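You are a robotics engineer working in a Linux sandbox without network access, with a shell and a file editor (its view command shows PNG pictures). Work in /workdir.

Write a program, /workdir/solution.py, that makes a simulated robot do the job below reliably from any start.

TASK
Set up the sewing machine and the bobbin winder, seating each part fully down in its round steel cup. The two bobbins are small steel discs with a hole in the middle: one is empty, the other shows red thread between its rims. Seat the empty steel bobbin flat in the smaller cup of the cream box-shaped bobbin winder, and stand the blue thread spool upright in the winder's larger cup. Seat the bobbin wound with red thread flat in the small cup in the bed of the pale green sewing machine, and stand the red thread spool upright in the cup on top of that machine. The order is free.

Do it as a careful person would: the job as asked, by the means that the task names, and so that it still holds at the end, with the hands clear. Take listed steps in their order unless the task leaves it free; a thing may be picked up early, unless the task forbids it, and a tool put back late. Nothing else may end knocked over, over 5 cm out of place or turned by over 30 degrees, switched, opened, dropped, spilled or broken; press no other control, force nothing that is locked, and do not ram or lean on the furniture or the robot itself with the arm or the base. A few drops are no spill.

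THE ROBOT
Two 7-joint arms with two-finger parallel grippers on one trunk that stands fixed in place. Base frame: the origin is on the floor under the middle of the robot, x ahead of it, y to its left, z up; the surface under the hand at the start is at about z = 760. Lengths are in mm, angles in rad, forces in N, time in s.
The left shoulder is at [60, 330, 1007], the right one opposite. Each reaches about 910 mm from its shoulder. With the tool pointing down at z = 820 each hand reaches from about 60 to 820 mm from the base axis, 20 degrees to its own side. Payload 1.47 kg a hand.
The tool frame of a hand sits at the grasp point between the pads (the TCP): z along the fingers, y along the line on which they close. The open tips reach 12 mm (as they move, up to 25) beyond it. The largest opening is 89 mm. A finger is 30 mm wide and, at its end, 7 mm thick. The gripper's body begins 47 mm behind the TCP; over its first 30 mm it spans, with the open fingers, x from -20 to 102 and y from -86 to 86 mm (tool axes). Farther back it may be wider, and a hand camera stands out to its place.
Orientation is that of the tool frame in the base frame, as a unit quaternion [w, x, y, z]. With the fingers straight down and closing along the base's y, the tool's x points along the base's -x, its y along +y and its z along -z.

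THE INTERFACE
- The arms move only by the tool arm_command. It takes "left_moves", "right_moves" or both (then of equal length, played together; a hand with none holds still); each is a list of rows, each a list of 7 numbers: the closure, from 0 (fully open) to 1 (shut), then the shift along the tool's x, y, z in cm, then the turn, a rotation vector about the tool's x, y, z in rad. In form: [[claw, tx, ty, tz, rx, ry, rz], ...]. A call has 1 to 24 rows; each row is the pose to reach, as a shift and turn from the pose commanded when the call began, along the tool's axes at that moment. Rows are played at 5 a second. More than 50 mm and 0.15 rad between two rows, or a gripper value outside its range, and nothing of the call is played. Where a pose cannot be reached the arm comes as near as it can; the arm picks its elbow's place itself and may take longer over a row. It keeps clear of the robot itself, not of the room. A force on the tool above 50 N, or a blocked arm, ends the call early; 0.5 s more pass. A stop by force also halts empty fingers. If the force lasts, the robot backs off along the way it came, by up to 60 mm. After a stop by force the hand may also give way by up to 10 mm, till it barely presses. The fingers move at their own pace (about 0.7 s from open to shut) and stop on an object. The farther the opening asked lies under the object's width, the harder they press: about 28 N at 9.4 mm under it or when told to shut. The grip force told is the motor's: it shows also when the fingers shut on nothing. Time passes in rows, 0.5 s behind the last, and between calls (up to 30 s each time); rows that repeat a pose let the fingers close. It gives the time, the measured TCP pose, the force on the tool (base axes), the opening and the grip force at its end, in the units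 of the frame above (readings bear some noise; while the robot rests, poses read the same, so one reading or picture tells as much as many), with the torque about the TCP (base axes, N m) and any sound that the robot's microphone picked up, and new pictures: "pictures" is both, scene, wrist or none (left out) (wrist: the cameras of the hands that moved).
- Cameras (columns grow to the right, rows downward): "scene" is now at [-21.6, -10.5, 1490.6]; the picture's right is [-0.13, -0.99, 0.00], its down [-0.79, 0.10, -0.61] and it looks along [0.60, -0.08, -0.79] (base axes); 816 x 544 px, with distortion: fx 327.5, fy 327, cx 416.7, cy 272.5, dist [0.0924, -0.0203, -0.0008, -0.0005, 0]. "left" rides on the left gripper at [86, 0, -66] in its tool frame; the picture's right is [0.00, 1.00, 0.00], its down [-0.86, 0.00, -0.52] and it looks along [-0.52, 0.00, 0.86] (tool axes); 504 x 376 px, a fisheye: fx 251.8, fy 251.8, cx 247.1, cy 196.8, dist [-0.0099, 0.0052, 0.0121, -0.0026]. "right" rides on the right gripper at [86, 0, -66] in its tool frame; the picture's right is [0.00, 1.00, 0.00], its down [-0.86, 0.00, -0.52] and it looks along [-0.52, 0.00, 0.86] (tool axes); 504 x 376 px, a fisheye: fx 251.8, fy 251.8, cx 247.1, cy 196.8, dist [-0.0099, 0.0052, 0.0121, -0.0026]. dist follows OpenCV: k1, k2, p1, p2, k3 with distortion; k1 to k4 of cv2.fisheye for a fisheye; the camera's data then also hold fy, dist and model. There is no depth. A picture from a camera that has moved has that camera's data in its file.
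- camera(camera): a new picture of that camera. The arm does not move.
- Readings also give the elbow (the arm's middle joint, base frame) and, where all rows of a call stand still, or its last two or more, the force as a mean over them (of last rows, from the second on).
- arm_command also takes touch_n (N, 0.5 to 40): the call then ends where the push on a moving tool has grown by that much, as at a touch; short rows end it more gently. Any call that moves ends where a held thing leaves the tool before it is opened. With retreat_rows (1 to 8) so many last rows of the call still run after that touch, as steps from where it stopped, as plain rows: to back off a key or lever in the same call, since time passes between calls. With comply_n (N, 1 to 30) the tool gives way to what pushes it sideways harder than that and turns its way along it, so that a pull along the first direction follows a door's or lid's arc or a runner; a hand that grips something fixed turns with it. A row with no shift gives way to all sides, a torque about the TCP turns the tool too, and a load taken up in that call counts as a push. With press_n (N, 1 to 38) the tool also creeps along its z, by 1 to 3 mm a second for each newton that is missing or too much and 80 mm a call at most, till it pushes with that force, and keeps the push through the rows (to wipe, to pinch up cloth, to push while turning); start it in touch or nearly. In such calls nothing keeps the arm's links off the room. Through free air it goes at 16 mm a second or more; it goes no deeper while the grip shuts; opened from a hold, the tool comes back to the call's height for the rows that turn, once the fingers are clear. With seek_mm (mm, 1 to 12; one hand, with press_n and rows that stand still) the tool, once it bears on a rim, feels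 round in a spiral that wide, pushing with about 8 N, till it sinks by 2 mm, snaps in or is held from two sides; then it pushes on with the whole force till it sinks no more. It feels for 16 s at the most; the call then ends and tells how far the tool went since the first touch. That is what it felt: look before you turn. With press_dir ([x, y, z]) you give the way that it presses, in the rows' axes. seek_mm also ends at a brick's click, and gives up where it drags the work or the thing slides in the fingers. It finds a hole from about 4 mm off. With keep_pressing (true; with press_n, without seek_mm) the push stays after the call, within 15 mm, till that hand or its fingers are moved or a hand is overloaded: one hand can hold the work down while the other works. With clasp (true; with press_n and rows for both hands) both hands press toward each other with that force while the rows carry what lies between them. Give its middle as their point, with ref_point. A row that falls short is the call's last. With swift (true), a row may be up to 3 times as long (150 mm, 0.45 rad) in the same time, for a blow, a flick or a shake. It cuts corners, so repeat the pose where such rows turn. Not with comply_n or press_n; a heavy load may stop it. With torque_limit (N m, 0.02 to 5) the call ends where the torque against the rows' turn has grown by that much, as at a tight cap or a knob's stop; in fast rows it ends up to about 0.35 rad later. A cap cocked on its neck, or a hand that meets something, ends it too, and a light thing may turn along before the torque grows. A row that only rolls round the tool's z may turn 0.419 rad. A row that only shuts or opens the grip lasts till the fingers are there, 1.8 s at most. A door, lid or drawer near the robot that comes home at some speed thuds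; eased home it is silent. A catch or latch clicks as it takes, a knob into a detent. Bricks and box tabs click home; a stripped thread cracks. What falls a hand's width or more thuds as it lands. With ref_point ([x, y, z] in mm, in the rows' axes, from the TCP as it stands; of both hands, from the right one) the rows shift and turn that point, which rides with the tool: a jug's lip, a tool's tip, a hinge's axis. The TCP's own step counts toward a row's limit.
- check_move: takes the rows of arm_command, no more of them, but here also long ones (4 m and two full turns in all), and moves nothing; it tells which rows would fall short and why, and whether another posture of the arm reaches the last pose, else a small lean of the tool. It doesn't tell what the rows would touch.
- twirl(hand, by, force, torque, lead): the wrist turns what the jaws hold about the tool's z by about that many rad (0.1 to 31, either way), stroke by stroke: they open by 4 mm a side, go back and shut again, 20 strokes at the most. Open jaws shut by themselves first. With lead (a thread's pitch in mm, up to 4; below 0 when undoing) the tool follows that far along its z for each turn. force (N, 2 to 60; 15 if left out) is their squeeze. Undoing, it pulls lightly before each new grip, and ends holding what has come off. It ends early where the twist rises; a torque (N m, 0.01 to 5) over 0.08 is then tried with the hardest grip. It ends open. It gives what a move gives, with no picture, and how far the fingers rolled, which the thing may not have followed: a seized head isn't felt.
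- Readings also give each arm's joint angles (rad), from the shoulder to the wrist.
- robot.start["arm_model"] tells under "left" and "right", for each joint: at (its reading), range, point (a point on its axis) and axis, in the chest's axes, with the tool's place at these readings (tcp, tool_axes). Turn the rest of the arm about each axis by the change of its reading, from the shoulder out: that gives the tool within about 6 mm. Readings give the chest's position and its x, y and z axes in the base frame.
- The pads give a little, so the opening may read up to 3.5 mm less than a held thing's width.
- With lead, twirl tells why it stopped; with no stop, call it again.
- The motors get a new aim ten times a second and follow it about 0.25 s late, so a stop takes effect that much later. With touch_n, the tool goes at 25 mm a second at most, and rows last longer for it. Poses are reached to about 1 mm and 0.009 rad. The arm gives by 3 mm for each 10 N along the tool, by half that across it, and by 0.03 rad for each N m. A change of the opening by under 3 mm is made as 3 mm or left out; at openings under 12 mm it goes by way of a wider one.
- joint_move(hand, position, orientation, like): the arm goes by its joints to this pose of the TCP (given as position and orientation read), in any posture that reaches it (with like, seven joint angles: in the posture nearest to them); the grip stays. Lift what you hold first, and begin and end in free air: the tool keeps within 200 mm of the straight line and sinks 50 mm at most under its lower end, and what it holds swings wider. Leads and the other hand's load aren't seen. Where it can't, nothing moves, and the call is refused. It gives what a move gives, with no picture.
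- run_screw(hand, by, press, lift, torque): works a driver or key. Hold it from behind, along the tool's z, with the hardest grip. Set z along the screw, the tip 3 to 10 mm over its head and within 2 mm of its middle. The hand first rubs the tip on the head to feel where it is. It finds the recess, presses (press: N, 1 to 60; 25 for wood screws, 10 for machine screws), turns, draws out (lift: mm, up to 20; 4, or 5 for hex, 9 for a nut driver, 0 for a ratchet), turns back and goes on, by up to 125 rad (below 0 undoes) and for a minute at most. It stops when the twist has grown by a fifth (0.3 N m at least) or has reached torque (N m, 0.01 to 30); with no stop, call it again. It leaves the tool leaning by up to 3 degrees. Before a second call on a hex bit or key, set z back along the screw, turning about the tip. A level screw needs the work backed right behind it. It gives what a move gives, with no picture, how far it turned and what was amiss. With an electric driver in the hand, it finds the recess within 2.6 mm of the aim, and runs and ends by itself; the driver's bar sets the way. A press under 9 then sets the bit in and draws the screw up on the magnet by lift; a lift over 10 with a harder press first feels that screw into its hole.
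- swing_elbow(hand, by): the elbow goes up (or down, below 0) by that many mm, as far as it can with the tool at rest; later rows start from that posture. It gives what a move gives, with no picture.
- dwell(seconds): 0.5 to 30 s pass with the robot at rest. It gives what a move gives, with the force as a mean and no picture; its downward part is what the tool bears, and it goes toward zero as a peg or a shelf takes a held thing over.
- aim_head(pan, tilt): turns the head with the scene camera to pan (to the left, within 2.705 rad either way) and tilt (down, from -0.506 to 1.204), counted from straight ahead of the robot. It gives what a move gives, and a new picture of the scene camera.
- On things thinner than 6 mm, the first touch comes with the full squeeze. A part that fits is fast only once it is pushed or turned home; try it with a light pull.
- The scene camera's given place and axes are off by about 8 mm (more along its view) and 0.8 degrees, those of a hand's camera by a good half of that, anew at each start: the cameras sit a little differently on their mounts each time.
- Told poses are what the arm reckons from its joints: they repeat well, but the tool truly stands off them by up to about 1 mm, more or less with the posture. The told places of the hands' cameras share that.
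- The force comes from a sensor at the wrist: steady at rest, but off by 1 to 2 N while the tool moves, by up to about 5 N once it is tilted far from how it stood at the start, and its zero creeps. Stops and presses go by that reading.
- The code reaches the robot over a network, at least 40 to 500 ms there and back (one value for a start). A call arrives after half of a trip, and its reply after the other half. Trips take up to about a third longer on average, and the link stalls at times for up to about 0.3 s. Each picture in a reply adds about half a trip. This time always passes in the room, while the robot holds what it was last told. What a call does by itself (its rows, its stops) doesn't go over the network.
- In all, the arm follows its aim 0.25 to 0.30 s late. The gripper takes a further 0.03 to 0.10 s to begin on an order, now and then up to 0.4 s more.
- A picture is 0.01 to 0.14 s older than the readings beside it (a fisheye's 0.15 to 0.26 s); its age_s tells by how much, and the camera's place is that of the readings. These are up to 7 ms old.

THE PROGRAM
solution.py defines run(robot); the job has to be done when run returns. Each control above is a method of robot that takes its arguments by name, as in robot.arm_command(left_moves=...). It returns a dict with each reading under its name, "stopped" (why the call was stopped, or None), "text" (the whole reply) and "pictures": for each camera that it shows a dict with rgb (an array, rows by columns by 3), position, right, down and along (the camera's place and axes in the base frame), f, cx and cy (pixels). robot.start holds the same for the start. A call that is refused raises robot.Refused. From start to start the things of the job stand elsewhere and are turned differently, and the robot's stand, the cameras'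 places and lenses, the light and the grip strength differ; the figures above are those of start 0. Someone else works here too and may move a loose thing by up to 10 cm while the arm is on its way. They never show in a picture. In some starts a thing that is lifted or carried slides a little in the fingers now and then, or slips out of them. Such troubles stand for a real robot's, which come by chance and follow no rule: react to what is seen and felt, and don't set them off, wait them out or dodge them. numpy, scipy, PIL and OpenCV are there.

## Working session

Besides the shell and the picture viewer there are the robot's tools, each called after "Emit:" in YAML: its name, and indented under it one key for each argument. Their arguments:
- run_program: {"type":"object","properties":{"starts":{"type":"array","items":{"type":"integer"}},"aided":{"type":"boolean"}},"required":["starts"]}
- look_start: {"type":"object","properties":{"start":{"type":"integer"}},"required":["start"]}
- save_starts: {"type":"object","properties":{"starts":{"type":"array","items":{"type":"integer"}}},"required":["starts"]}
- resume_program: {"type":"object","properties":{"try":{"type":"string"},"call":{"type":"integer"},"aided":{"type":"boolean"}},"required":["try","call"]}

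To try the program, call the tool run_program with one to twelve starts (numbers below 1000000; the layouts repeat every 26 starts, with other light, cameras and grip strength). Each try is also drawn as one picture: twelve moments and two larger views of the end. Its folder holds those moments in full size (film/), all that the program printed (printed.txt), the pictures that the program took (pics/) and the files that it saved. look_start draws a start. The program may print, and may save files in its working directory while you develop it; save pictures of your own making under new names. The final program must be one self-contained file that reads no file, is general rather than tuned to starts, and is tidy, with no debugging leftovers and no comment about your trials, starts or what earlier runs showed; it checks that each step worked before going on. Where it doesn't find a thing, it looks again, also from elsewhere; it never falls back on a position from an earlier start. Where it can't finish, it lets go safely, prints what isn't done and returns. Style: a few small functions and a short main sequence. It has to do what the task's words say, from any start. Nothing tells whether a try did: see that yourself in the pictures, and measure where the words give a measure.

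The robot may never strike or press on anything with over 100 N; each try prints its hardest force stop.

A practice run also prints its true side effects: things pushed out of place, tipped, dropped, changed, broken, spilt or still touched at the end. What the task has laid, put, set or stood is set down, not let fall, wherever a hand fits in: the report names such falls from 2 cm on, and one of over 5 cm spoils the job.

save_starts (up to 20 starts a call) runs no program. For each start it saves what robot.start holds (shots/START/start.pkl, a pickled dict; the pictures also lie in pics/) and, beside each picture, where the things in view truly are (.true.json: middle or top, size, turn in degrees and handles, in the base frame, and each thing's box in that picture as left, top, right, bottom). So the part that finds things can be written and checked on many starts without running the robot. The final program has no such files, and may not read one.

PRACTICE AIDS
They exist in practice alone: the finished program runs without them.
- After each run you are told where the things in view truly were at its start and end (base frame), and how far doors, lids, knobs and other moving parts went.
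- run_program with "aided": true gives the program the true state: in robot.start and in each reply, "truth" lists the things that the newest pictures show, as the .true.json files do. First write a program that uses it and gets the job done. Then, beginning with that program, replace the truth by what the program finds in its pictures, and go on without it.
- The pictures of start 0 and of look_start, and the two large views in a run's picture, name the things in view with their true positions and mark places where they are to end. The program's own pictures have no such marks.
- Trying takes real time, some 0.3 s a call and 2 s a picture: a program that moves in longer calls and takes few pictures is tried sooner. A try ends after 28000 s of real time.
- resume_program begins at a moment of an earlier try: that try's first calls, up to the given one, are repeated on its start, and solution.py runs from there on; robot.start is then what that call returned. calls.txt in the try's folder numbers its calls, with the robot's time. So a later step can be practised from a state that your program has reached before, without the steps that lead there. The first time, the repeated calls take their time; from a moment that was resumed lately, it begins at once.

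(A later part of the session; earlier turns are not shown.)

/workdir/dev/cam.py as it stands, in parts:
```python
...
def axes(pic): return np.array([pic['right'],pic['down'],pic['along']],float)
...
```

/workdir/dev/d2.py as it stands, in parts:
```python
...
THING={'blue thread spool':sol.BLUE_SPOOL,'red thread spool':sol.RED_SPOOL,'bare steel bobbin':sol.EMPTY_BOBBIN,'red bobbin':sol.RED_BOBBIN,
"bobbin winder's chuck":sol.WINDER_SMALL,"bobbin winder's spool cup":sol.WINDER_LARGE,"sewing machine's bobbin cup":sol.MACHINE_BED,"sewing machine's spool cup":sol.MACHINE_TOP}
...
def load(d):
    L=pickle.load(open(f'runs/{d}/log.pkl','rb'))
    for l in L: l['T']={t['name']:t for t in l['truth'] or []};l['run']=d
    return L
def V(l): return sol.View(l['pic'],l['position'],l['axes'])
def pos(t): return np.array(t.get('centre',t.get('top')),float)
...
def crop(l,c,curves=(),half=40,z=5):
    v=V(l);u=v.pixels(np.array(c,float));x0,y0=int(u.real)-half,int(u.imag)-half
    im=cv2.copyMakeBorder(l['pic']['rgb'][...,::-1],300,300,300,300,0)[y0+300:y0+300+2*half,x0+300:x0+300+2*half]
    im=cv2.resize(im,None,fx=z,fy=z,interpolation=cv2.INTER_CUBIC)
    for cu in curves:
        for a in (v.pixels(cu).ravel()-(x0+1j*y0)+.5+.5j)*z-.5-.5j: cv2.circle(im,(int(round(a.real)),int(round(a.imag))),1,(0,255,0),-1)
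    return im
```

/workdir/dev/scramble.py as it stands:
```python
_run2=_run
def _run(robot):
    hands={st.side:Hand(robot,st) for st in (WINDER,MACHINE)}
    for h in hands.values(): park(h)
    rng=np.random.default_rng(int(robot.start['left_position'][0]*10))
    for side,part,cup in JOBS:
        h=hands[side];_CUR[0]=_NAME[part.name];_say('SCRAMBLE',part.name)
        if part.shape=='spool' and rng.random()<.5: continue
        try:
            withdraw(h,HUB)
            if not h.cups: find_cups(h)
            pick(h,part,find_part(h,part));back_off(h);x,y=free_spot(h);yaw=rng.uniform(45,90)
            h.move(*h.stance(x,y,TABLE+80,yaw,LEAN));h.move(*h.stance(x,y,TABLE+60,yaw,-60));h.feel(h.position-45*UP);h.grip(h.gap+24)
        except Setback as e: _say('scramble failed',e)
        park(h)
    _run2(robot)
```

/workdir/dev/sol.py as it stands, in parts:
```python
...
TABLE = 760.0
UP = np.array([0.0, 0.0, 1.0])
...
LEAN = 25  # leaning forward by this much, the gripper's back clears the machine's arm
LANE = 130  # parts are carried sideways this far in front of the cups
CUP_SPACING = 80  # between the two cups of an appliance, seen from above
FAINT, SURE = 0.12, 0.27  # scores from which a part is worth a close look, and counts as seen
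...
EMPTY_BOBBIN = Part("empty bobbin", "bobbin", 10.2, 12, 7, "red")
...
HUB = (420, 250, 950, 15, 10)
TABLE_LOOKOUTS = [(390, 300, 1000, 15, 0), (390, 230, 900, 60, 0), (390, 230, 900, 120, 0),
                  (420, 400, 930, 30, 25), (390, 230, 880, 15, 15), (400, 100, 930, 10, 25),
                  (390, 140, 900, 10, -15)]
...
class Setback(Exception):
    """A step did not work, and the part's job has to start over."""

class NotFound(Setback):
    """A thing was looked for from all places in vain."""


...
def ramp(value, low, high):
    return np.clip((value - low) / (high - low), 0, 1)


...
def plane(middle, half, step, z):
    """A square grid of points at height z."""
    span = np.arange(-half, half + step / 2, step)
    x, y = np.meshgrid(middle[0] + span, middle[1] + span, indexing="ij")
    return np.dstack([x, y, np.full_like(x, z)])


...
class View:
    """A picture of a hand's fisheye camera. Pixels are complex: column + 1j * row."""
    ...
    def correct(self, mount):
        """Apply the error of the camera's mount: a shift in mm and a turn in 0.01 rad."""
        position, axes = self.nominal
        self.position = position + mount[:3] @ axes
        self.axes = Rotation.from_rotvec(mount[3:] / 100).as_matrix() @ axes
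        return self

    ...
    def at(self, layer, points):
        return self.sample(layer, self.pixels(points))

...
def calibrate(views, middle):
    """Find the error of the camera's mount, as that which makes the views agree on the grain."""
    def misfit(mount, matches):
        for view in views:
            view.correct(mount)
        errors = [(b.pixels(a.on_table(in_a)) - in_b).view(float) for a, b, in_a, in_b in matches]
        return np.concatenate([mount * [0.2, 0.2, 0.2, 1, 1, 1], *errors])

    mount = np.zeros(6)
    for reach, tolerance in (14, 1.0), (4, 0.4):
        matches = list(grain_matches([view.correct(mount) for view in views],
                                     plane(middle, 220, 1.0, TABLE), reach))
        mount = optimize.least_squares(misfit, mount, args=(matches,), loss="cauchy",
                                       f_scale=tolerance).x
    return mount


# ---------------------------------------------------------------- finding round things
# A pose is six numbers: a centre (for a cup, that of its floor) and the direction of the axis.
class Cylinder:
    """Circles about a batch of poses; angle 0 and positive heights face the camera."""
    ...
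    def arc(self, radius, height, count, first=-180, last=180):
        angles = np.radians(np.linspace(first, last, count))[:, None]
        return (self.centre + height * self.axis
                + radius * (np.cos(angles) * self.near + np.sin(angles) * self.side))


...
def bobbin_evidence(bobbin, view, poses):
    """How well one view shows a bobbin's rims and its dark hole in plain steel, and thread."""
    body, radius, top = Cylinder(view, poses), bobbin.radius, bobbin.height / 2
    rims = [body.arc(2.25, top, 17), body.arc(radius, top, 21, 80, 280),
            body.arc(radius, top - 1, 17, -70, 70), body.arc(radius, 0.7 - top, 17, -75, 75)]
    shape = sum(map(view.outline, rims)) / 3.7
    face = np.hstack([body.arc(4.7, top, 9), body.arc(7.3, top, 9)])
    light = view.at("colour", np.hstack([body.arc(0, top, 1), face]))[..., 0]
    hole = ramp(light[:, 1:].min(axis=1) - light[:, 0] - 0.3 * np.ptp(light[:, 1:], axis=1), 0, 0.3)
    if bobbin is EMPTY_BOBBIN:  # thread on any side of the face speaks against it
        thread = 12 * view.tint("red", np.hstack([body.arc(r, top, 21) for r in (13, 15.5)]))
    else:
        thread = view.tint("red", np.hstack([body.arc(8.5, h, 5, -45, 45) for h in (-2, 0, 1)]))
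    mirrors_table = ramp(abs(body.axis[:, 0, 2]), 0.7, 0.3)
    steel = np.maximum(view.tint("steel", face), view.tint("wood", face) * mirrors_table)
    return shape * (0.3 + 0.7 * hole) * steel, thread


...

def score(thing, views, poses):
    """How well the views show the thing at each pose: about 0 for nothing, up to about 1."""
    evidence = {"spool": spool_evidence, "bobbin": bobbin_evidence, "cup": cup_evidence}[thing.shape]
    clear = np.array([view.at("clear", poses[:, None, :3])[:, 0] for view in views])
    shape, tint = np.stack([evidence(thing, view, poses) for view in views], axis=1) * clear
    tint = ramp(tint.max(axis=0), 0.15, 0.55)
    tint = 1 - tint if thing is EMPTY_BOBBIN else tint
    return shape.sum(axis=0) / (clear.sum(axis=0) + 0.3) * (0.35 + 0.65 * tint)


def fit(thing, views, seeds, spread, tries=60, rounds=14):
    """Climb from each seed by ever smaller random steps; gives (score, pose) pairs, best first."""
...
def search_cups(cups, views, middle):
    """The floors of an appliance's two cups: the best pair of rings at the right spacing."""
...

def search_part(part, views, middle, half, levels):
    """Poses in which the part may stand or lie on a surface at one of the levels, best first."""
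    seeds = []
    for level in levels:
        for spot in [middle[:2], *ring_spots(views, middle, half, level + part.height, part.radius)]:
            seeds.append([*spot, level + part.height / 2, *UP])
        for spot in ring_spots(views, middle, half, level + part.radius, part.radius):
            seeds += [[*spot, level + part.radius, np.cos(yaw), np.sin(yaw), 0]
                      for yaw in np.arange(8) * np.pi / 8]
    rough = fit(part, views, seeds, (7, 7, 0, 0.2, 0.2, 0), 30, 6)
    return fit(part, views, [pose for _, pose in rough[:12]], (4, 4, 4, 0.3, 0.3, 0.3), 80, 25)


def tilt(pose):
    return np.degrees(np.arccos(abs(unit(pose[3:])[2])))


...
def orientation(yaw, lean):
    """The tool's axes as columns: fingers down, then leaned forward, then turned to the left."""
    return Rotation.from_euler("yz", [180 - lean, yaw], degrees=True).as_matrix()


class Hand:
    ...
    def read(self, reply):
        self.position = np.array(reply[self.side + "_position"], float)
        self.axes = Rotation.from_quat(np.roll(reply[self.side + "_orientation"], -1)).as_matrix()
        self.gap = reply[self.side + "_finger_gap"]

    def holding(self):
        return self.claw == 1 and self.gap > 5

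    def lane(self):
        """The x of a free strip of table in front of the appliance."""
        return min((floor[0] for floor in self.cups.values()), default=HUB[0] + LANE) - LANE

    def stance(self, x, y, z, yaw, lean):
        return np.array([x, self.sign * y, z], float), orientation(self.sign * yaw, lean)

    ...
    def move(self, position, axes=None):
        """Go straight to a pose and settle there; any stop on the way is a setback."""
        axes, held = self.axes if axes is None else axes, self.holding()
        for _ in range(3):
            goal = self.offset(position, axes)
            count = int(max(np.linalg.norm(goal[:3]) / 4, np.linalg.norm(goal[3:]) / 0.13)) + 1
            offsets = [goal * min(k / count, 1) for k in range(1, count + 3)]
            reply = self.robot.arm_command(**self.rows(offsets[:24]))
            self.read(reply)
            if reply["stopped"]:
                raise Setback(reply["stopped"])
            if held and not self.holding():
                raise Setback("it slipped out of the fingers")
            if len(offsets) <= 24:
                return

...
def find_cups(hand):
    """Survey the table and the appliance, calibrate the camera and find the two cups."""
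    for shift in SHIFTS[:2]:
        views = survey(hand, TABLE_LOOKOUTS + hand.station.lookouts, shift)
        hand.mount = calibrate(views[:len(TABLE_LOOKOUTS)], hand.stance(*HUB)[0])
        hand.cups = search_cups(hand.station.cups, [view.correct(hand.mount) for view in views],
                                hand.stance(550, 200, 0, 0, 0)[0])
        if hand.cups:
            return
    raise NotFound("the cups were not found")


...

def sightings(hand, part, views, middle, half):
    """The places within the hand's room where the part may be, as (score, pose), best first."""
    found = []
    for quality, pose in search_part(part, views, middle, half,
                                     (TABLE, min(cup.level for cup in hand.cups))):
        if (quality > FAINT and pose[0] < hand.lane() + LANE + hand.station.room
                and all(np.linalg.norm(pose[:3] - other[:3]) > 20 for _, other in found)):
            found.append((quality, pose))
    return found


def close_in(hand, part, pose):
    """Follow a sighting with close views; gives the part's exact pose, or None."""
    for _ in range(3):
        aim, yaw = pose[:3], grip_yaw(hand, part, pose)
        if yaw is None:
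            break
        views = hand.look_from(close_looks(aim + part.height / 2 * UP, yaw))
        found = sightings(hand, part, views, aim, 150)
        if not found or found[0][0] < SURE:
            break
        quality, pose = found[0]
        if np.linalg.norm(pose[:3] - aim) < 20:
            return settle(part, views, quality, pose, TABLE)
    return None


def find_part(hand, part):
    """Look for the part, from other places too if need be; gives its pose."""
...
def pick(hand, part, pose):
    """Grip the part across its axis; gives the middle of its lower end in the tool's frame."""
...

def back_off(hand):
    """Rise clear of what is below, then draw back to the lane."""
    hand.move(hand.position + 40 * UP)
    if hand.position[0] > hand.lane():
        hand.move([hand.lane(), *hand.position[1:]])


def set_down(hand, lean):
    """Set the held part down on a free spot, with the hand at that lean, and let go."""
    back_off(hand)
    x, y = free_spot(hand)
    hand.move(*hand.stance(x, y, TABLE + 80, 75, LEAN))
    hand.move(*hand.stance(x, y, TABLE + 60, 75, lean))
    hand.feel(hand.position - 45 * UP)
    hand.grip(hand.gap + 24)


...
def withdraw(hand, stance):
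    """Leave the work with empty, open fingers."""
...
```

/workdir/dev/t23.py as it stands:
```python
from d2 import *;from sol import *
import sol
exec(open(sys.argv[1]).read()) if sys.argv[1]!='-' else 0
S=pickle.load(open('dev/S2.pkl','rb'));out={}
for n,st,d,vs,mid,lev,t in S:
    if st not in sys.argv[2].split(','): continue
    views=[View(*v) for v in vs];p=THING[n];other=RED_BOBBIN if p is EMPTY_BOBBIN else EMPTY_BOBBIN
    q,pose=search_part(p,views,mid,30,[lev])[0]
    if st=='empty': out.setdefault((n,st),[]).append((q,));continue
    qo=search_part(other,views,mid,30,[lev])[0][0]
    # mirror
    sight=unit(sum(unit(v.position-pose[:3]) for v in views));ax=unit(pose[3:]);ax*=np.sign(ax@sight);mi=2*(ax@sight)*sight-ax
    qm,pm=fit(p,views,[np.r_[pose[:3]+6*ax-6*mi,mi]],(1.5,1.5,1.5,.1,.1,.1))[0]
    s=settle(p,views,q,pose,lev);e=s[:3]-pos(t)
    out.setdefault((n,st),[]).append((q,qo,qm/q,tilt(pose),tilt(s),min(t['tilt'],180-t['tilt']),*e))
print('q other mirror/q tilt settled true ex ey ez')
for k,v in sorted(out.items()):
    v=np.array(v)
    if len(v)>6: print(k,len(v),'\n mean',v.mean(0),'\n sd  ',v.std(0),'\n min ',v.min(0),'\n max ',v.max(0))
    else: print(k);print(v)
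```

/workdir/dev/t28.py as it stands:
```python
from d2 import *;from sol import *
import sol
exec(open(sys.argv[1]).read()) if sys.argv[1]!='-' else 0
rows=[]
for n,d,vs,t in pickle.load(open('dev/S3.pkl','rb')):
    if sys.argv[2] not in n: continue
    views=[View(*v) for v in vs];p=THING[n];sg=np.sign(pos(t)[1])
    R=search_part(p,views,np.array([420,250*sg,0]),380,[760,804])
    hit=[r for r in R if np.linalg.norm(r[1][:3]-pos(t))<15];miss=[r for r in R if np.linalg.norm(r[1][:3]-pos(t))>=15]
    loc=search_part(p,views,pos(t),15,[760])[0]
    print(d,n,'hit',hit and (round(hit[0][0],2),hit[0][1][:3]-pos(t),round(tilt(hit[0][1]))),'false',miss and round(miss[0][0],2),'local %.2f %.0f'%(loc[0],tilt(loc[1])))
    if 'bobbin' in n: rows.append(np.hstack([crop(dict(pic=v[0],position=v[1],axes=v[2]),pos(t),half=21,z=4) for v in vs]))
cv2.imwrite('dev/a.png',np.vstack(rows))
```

```bash
cd /workdir && python - <<'E'
s=open('dev/sol.py').read()
def rep(a,b):
    global s
    assert s.count(a)==1,(a,s.count(a));s=s.replace(a,b)
rep('''    mirrors_table = ramp(''','''    hole = np.maximum(hole, 0.6 * ramp(body.facing, 0.4, 0.2))  # edge on, it cannot show
    mirrors_table = ramp(''')
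rep('''def search_part(part, views, middle, half, levels):''','''def distinct(found, distance):
    """Those of the (score, pose) pairs that have no better one within that distance."""
    kept = []
    for quality, pose in found:
        if all(np.linalg.norm(pose[:3] - other[:3]) > distance for _, other in kept):
            kept.append((quality, pose))
    return kept


def search_part(part, views, middle, half, levels):''')
rep('''    rough = fit(part, views, seeds, (7, 7, 0, 0.2, 0.2, 0), 30, 6)
    return fit(part, views, [pose for _, pose in rough[:12]], (4, 4, 4, 0.3, 0.3, 0.3), 80, 25)
''','''    rough = distinct(fit(part, views, seeds, (7, 7, 0, 0.2, 0.2, 0), 30, 6), 2)[:20]
    return distinct(fit(part, views, [pose for _, pose in rough], (4, 4, 4, 0.3, 0.3, 0.3), 80, 25), 20)
''')
i=s.index('def sightings(');j=s.index('def close_in(')
s=s[:i]+'''def sightings(hand, part, views, middle, half):
    """Where the part may be, outside the cups and within the hand's room; best first."""
    levels = TABLE, min(cup.level for cup in hand.cups)
    return [(quality, pose) for quality, pose in search_part(part, views, middle, half, levels)
            if quality > FAINT and pose[0] < hand.lane() + LANE + hand.station.room
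            and all(np.linalg.norm(pose[:3] - floor) > 10 for floor in hand.cups.values())]


'''+s[j:]
rep('''    return mount


# ---------------------------------------------------------------- finding round''','''    return mount if sum(len(pixels) for *_, pixels in matches) > 200 else None


# ---------------------------------------------------------------- finding round''')
rep('''        hand.mount = calibrate(views[:len(TABLE_LOOKOUTS)], hand.stance(*HUB)[0])
        hand.cups = search_cups(hand.station.cups, [view.correct(hand.mount) for view in views],
                                hand.stance(550, 200, 0, 0, 0)[0])
''','''        mount = calibrate(views[:len(TABLE_LOOKOUTS)], hand.stance(*HUB)[0])
        if mount is not None:
            hand.mount = mount
            hand.cups = search_cups(hand.station.cups, [view.correct(mount) for view in views],
                                    hand.stance(550, 200, 0, 0, 0)[0])
''')
open('dev/sol.py','w').write(s)
E
sed -i "s/'false',miss and round(miss\[0\]\[0\],2)/'false',[(round(float(q),2),*m[:3].astype(int).tolist(),int(tilt(m))) for q,m in miss[:3]]/" dev/t28.py
cat > dev/t30.py <<'E'
from d2 import *;from sol import *
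import time
for f in sorted(glob.glob('runs/01[123]_*/log.pkl'))[int(sys.argv[1])::2]:
    d=f.split('/')[1];L=load(d);o=[]
    for n in('bare steel bobbin','red bobbin'):
        ls=[l for l in L if l['job']==n and 'survey' in l['tag']][:7];T={}
        for l in ls:T.update(l['T'])
        if n not in T: continue
        t=pos(T[n]);t0=time.time();R=search_part(THING[n],[V(l) for l in ls],np.array([420,250*np.sign(t[1]),0]),380,[760,804 if 'bare' in n else 813])
        o.append(' '.join(('*%.2f'%q if np.linalg.norm(p[:3]-t)<8 else '%.2f(%d,%d,%d,%d)'%(q,*p[:3],tilt(p))) for q,p in R[:3]))
    print(d[4:],*o,'%.1fs'%(time.time()-t0),sep=' | ',flush=True)
E
python dev/t28.py - bobbin | sed 's/np.float64//' & python dev/t30.py 0; wait
```

```text
start0 | *0.38 0.37(299,557,769,89) 0.36(116,355,759,79) | *0.53 0.13(118,-356,769,89) 0.12(311,-11,823,89) | 9.9s
start1 | *0.53 0.36(685,89,811,20) 0.35(311,-87,814,89) | *0.56 0.16(203,-424,816,88) 0.12(300,-47,823,89) | 11.3s
start2 | *0.50 0.39(254,516,814,83) 0.38(250,535,768,84) | *0.54 0.23(256,-566,822,83) 0.20(204,-423,822,88) | 10.7s
014_start39 bare steel bobbin hit [] false [(0.38, 685, 81, 810, 19), (0.37, 618, 56, 810, 24), (0.37, 716, 41, 766, 30)] local 0.21 89
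014_start39 red bobbin hit ((0.23), array([-0.53, -0.  , -2.02]), 85) false [(0.33, 300, 135, 773, 84), (0.33, 304, 84, 815, 82), (0.3, 318, -493, 773, 87)] local 0.23 79
014_start43 red bobbin hit ((0.27), array([ 0.96,  0.21, -1.57]), 86) false [(0.15, 417, -121, 771, 74), (0.13, 372, -592, 819, 89), (0.13, 342, 125, 769, 88)] local 0.28 88
014_start44 bare steel bobbin hit ((0.33), array([-1.12,  0.02,  0.7 ]), 86) false [(0.38, 686, 81, 811, 20), (0.37, 300, 543, 767, 88), (0.37, 252, 495, 775, 87)] local 0.33 86
014_start44 red bobbin hit ((0.3), array([ 0.64,  0.47, -1.01]), 86) false [(0.19, 305, 90, 814, 88), (0.16, 301, -167, 770, 86), (0.16, 388, -295, 769, 87)] local 0.30 85
014_start46 red bobbin hit ((0.33), array([-0.33,  0.24, -0.77]), 89) false [(0.14, 413, -148, 766, 87), (0.12, 128, -361, 764, 89), (0.12, 367, -633, 818, 89)] local 0.33 84
start3 | *0.54 0.35(300,585,774,88) 0.34(606,90,810,26) | *0.56 0.13(120,-346,754,70) 0.13(298,77,823,89) | 10.4s
start8 | 0.36(138,305,753,47) 0.35(333,-85,816,83) 0.34(653,140,809,29) | *0.23 0.13(333,100,821,89) 0.13(711,-619,819,20) | 10.7s
start31 | 0.37(339,-111,806,83) 0.33(750,82,768,23) 0.31(644,91,813,23) | *0.52 0.13(699,-495,817,89) 0.12(118,-358,767,88) | 10.1s
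start36 | *0.41 0.37(310,-92,812,89) 0.32(582,119,810,32) | *0.51 0.13(311,-607,761,89) 0.13(119,-357,769,88) | 11.0s
start42 | *0.52 0.43(381,-98,766,13) 0.38(299,579,769,88) | *0.45 0.13(299,90,823,89) 0.12(127,-337,761,70) | 11.0s
```

```bash
cd /workdir && python - <<'E'
s=open('dev/sol.py').read()
s=s.replace('''    hole = np.maximum(hole, 0.6 * ramp(body.facing, 0.4, 0.2))  # edge on, it cannot show
''','')
open('dev/sol.py','w').write(s)
open('dev/p1.py','w').write('''
def score(thing, views, poses):
    evidence = {"spool": spool_evidence, "bobbin": bobbin_evidence, "cup": cup_evidence}[thing.shape]
    clear = np.array([view.at("clear", poses[:, None, :3])[:, 0] for view in views])
    shape, tint = np.stack([evidence(thing, view, poses) for view in views], axis=1) * clear
    tint = ramp(tint.max(axis=0), 0.15, 0.55)
    tint = 1 - tint if thing is EMPTY_BOBBIN else tint
    w = np.array([0.3+0.7*ramp(Cylinder(view, poses).facing, 0.2, 0.5) for view in views])
    return (shape*w).sum(axis=0) / ((clear*w).sum(axis=0) + 0.3) * (0.35 + 0.65 * tint)
sol.score=score
''')
E
(python dev/t28.py - bobbin; python dev/t28.py dev/p1.py bobbin) | sed 's/np.float64//' & python dev/t30.py 0; wait
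```

```text
start0 | *0.38 0.29(428,-90,770,11) 0.21(128,321,766,38) | *0.53 0.09(125,-323,760,37) 0.08(747,-576,818,13) | 11.5s
start1 | *0.53 0.30(429,-72,770,11) 0.18(127,319,765,39) | *0.56 0.10(575,120,822,74) 0.09(748,-578,823,89) | 9.8s
start2 | *0.50 0.21(127,322,764,36) 0.16(373,-117,765,3) | *0.54 0.13(530,113,822,69) 0.11(712,-577,824,52) | 9.9s
start3 | *0.54 0.34(429,-123,764,11) 0.15(300,585,774,88) | *0.56 0.09(112,-272,766,13) 0.06(133,-314,769,34) | 11.0s
start8 | *0.27 0.24(124,325,759,35) 0.15(333,-85,816,83) | *0.23 0.06(333,100,821,89) 0.05(711,-619,819,20) | 10.6s
start31 | *0.31 0.15(338,-102,809,84) 0.14(689,299,764,23) | *0.52 0.10(651,-623,824,86) 0.10(784,-615,821,75) | 10.5s
start36 | *0.41 0.15(310,-92,812,89) 0.13(578,117,811,32) | *0.52 0.08(106,-368,767,78) 0.08(751,-539,822,81) | 9.3s
014_start39 bare steel bobbin hit ((0.14), array([ 0.69, -0.18, -0.12]), 85) false [(0.15, 716, 41, 766, 30), (0.15, 301, 530, 769, 89), (0.15, 301, -16, 768, 88)] local 0.14 85
014_start39 red bobbin hit ((0.16), array([-0.52, -0.06, -1.65]), 89) false [(0.14, 300, 135, 773, 84), (0.14, 304, 84, 815, 82), (0.12, 318, -492, 774, 88)] local 0.16 90
014_start43 red bobbin hit ((0.22), array([ 1.36,  0.16, -1.96]), 84) false [(0.09, 418, -122, 769, 80), (0.06, 765, -607, 769, 50), (0.05, 342, 125, 769, 88)] local 0.22 84
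014_start44 bare steel bobbin hit ((0.31), array([-1.11,  0.11,  0.76]), 88) false [(0.33, 356, -91, 812, 72), (0.19, 158, 322, 814, 87), (0.15, 300, 543, 767, 88)] local 0.31 88
014_start44 red bobbin hit ((0.25), array([ 0.71,  0.51, -1.12]), 86) false [(0.08, 305, 90, 814, 88), (0.08, 626, -587, 814, 89), (0.08, 762, -574, 814, 75)] local 0.25 86
014_start46 red bobbin hit ((0.3), array([-0.1 ,  0.29, -1.64]), 85) false [(0.08, 431, 130, 812, 72), (0.08, 417, -150, 769, 78), (0.06, 139, -312, 767, 14)] local 0.30 85
014_start39 bare steel bobbin hit ((0.2), array([ 1.05, -0.02, -0.51]), 90) false [(0.12, 301, 484, 762, 88), (0.12, 301, 530, 769, 89), (0.11, 301, -16, 768, 88)] local 0.20 90
014_start39 red bobbin hit ((0.21), array([-1.21,  0.56, -0.61]), 84) false [(0.11, 326, -475, 814, 16), (0.09, 318, -493, 773, 88), (0.09, 304, 84, 815, 82)] local 0.23 86
014_start43 red bobbin hit ((0.27), array([ 1.23, -0.21, -2.49]), 86) false [(0.12, 418, -122, 769, 80), (0.1, 428, -149, 771, 79), (0.06, 765, -607, 769, 50)] local 0.28 86
014_start44 bare steel bobbin hit ((0.38), array([-1.17,  0.04,  0.66]), 86) false [(0.34, 356, -94, 811, 72), (0.19, 158, 322, 814, 87), (0.12, 300, 543, 767, 88)] local 0.38 86
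014_start44 red bobbin hit ((0.22), array([ 0.98,  0.48, -1.69]), 86) false [(0.08, 619, -581, 813, 51), (0.08, 762, -574, 814, 75), (0.05, 388, -295, 768, 88)] local 0.29 85
014_start46 red bobbin hit ((0.34), array([-0.02,  0.19, -1.62]), 86) false [(0.08, 431, 130, 812, 72), (0.08, 409, -131, 769, 73), (0.06, 408, -153, 766, 78)] local 0.34 85
start42 | *0.52 0.43(381,-98,766,13) 0.18(127,323,765,40) | *0.45 0.06(742,-534,818,21) 0.06(130,-318,769,33) | 10.3s
```

```bash
cd /workdir && python - <<'E'
s=open('dev/sol.py').read()
def rep(a,b):
    global s
    assert s.count(a)==1,(a,s.count(a));s=s.replace(a,b)
rep('''    return shape.sum(axis=0) / (clear.sum(axis=0) + 0.3) * (0.35 + 0.65 * tint)
''','''    weight = 0.3 + 0.7 * ramp(np.array([Cylinder(view, poses).facing for view in views]), 0.2, 0.5)
    return (weight * shape).sum(axis=0) / ((weight * clear).sum(axis=0) + 0.3) * (0.35 + 0.65 * tint)
''')
rep("if quality > FAINT and pose[0] < hand.lane() + LANE + hand.station.room","if quality > FAINT and NEAREST < pose[0] < hand.lane() + LANE + hand.station.room")
rep("LANE = 130","NEAREST = 200  # the table begins farther ahead than this\nLANE = 130")
open('dev/sol.py','w').write(s)
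E
cat > dev/t31.py <<'E'
from d2 import *;from sol import *
S=pickle.load(open('dev/S2.pkl','rb'));ims=[]
for n,st,d,vs,mid,lev,t in S:
    if (n,st)!=('red bobbin','table'): continue
    views=[View(*v) for v in vs]
    q,p=search_part(EMPTY_BOBBIN,views,mid,30,[lev])[0];print('%.2f'%q,end=' ')
    if q>.22:
        print(d,p[:3]-pos(t),tilt(p),[round(float(bobbin_evidence(EMPTY_BOBBIN,v,p[None])[1][0]),2) for v in views])
        for v,w in zip(vs,views): b=Cylinder(w,p[None]);ims.append(crop(dict(pic=v[0],position=v[1],axes=v[2]),pos(t),[b.arc(13,6,21),b.arc(15.5,6,21),b.arc(10.2,6,41)],half=35,z=4))
ims=ims[:8];ims+=[ims[0]*0]*(8-len(ims));cv2.imwrite('dev/a.png',np.vstack([np.hstack(ims[:4]),np.hstack(ims[4:])]))
E
python dev/t31.py
```

```text
0.17 0.17 0.30 start1 [-0.7  -0.12 -0.2 ] 16.665146606233016 [0.15, 0.12]
0.29 start19 [1.64 0.45 2.05] 35.027270910664896 [0.12, 0.15]
0.22 0.17 0.19 0.31 start6 [-1.6  -0.12  0.28] 14.193316214505646 [0.13, 0.15]
0.36 start8 [-2.32 -0.11  1.13] 15.716178893428097 [0.12, 0.15]
0.21 0.19 0.36 start33 [-1.58  0.73  0.34] 18.004204707681687 [0.13, 0.15]
0.16 0.24 start38 [10.39 -1.78  5.45] 69.8582406540473 [0.15, 0.15]
0.22 0.38 39 [-0.84  0.94  0.29] 16.644998749154432 [0.14, 0.15]
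0.33 start0 [-2.44  0.52  0.32] 16.766556481553433 [0.15, 0.11]
0.32 start1 [-2.61 -0.05  0.78] 16.930237805670284 [0.12, 0.15]
0.30 start1 [-1.43 -0.29 -0.13] 16.287928285736243 [0.14, 0.15]
0.26 start0 [-1.38  0.38 -0.82] 17.336396193498523 [0.0, 0.15]
0.32 start1 [ 1.6   0.18 -2.99] 15.114557439840153 [0.15, 0.0]
0.30 start14 [ 1.91 -0.96 -2.53] 17.2793754896427 [0.15, 0.0]
0.30 start19 [ 2.73 -0.07 -3.06] 12.856720802256216 [0.15, 0.0]
0.16 0.20 0.27 start4 [ 0.17 -0.19 -2.02] 16.16420030133223 [0.15, 0.0]
0.26 start5 [-0.27  0.02 -1.42] 15.457851600494914 [0.15, 0.03]
0.37 start6 [-2.29 -0.06  1.3 ] 9.534727653061152 [0.08, 0.15]
0.27 start7 [-0.08 -0.38 -1.58] 16.865485035696818 [0.14, 0.0]
0.28 start8 [-3.77  0.13  2.39] 11.72990606482412 [0.13, 0.15]
```

View /workdir/dev/a.png

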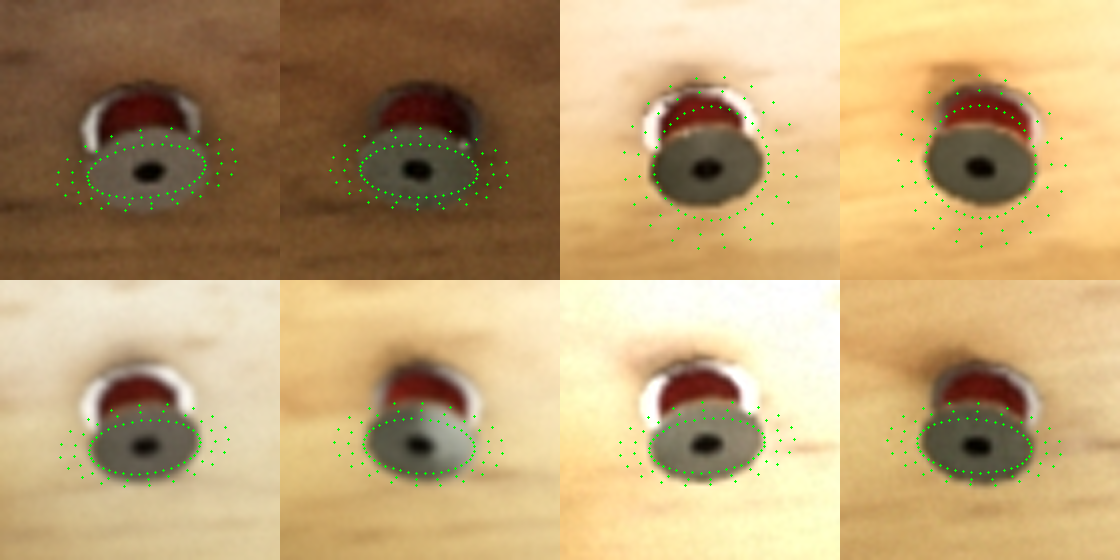

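```bash
cd /workdir && python - <<'E'
s=open('dev/sol.py').read()
def rep(a,b):
    global s
    assert s.count(a)==1,(a,s.count(a));s=s.replace(a,b)
rep('''    if bobbin is EMPTY_BOBBIN:  # thread on any side of the face speaks against it
        thread = 12 * view.tint("red", np.hstack([body.arc(r, top, 21) for r in (13, 15.5)]))
''','''    if bobbin is EMPTY_BOBBIN:  # even a little red anywhere on it speaks against it
        thread = 12 * view.tint("red", body.centre + plane((0, 0), 14, 4, 0).reshape(-1, 3) @ view.axes)
''')
open('dev/sol.py','w').write(s)
E
sed -i 's/^ims=ims\[:8\]/if ims: ims=ims[:8]/' dev/t31.py; (python dev/t31.py; python dev/t23.py - askew,empty | grep -v -E "mean|sd") & python dev/t30.py 0; wait
```

```text
start0 | *0.38 0.21(128,321,766,38) 0.13(431,-95,765,3) | *0.53 0.09(125,-323,760,37) 0.08(747,-576,818,13) | 9.8s
0.17 0.17 0.16 0.18 0.17 0.17 0.19 0.16 0.19 0.17 0.19 0.19 0.16 0.19 0.15 0.20 0.17 0.16 0.16 0.15 0.18 0.19 0.15 0.16 0.20 0.16 0.14 0.15 0.15 0.19 start1 | *0.53 0.18(127,319,765,39) 0.13(433,-78,765,1) | *0.56 0.10(575,120,822,74) 0.09(748,-578,823,89) | 11.8s
start2 | *0.50 0.30(376,-125,770,78) 0.21(127,322,764,36) | *0.54 0.13(530,113,822,69) 0.11(712,-577,824,52) | 10.2s
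start3 | *0.54 0.17(428,-123,766,0) 0.14(132,322,761,22) | *0.56 0.09(112,-272,766,13) 0.07(596,85,806,10) | 10.7s
start8 | *0.27 0.24(124,325,759,35) 0.12(696,348,762,22) | *0.23 0.05(639,116,823,89) 0.04(659,-434,822,62) | 10.4s
q other mirror/q tilt settled true ex ey ez
('bare steel bobbin', 'askew')
[[ 0.23  0.08  1.68 89.97 90.   42.    4.75  7.91  3.2 ]
 [ 0.25  0.09  0.31 89.31 90.   90.   -5.51  0.03  4.2 ]
 [ 0.23  0.08  0.68 22.32 22.32 26.   -1.05  0.74 -1.7 ]]
('bare steel bobbin', 'empty') 32 
 min  [0.07] 
 max  [0.17]
('red bobbin', 'empty') 18 
 min  [0.02] 
 max  [0.05]
start31 | *0.31 0.13(129,321,764,42) 0.12(695,305,761,28) | *0.52 0.10(644,-618,823,55) 0.10(784,-615,821,75) | 10.7s
start36 | *0.41 0.10(585,119,808,32) 0.09(595,193,808,8) | *0.52 0.08(106,-368,767,78) 0.08(751,-539,822,81) | 11.3s
start42 | *0.52 0.28(385,-111,766,82) 0.18(127,323,765,40) | *0.45 0.06(742,-534,818,21) 0.06(130,-318,769,33) | 10.7s
```

```bash
cd /workdir && python - <<'E'
s=open('dev/sol.py').read()
def rep(a,b):
    global s
    assert s.count(a)==1,(a,s.count(a));s=s.replace(a,b)
s=s.replace('NotFound','DeadEnd')
rep('"""A thing was looked for from all places in vain."""','"""A setback after which the part is left for later, as the same again would not help."""')
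rep('''            if reply["stopped"]:
                raise Setback(reply["stopped"])
            if held and not self.holding():
                raise Setback("it slipped out of the fingers")
''','''            if held and (not self.holding() or "left the tool" in (reply["stopped"] or "")):
                raise Setback("it slipped out of the fingers")
            if reply["stopped"]:
                raise DeadEnd(reply["stopped"])
''')
rep("TABLE + 80, 75, LEAN","TABLE + 80, 90, LEAN")
rep("TABLE + 60, 75, lean","TABLE + 60, 90, lean")
rep('''        back_off(hand)
    hand.claw = 0.0
''','''        back_off(hand)
    if hand.axes[2, 0] > 0.5:  # turning while leaned back would swing the wrist over the bench
        hand.move(hand.position + 40 * UP, orientation(hand.sign * 90, 0))
    hand.claw = 0.0
''')
open('dev/sol.py','w').write(s)
s=open('dev/scramble.py').read()
s=s.replace("    _run2(robot)","    robot.start=robot.last;_run2(robot)")
s=s.replace("yaw=rng.uniform(45,90)","yaw=rng.uniform(80,110)")
s=s.replace("            pick(h,part,find_part(h,part));","""            try: pick(h,part,find_part(h,part))
            except Setback: withdraw(h,HUB);pick(h,part,find_part(h,part))
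            """)
open('dev/scramble.py','w').write(s)
E
cat dev/sol.py dev/tail.py dev/scramble.py > solution.py; python -c "import solution"; rm -f dev.txt; tail -22 solution.py
```

```text
            m=_MOUNT.get(l['side'],l['mount']);p,a=l['nominal'];l['position'],l['axes']=p+m[:3]@a,Rotation.from_rotvec(m[3:]/100).as_matrix()@a
        _pk.dump(_LOG,open('log.pkl','wb'))


_run2=_run
def _run(robot):
    hands={st.side:Hand(robot,st) for st in (WINDER,MACHINE)}
    for h in hands.values(): park(h)
    rng=np.random.default_rng(int(robot.start['left_position'][0]*10))
    for side,part,cup in JOBS:
        h=hands[side];_CUR[0]=_NAME[part.name];_say('SCRAMBLE',part.name)
        if part.shape=='spool' and rng.random()<.5: continue
        try:
            withdraw(h,HUB)
            if not h.cups: find_cups(h)
            try: pick(h,part,find_part(h,part))
            except Setback: withdraw(h,HUB);pick(h,part,find_part(h,part))
            back_off(h);x,y=free_spot(h);yaw=rng.uniform(80,110)
            h.move(*h.stance(x,y,TABLE+80,yaw,LEAN));h.move(*h.stance(x,y,TABLE+60,yaw,-60));h.feel(h.position-45*UP);h.grip(h.gap+24)
        except Setback as e: _say('scramble failed',e)
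        park(h)
    robot.start=robot.last;_run2(robot)
```

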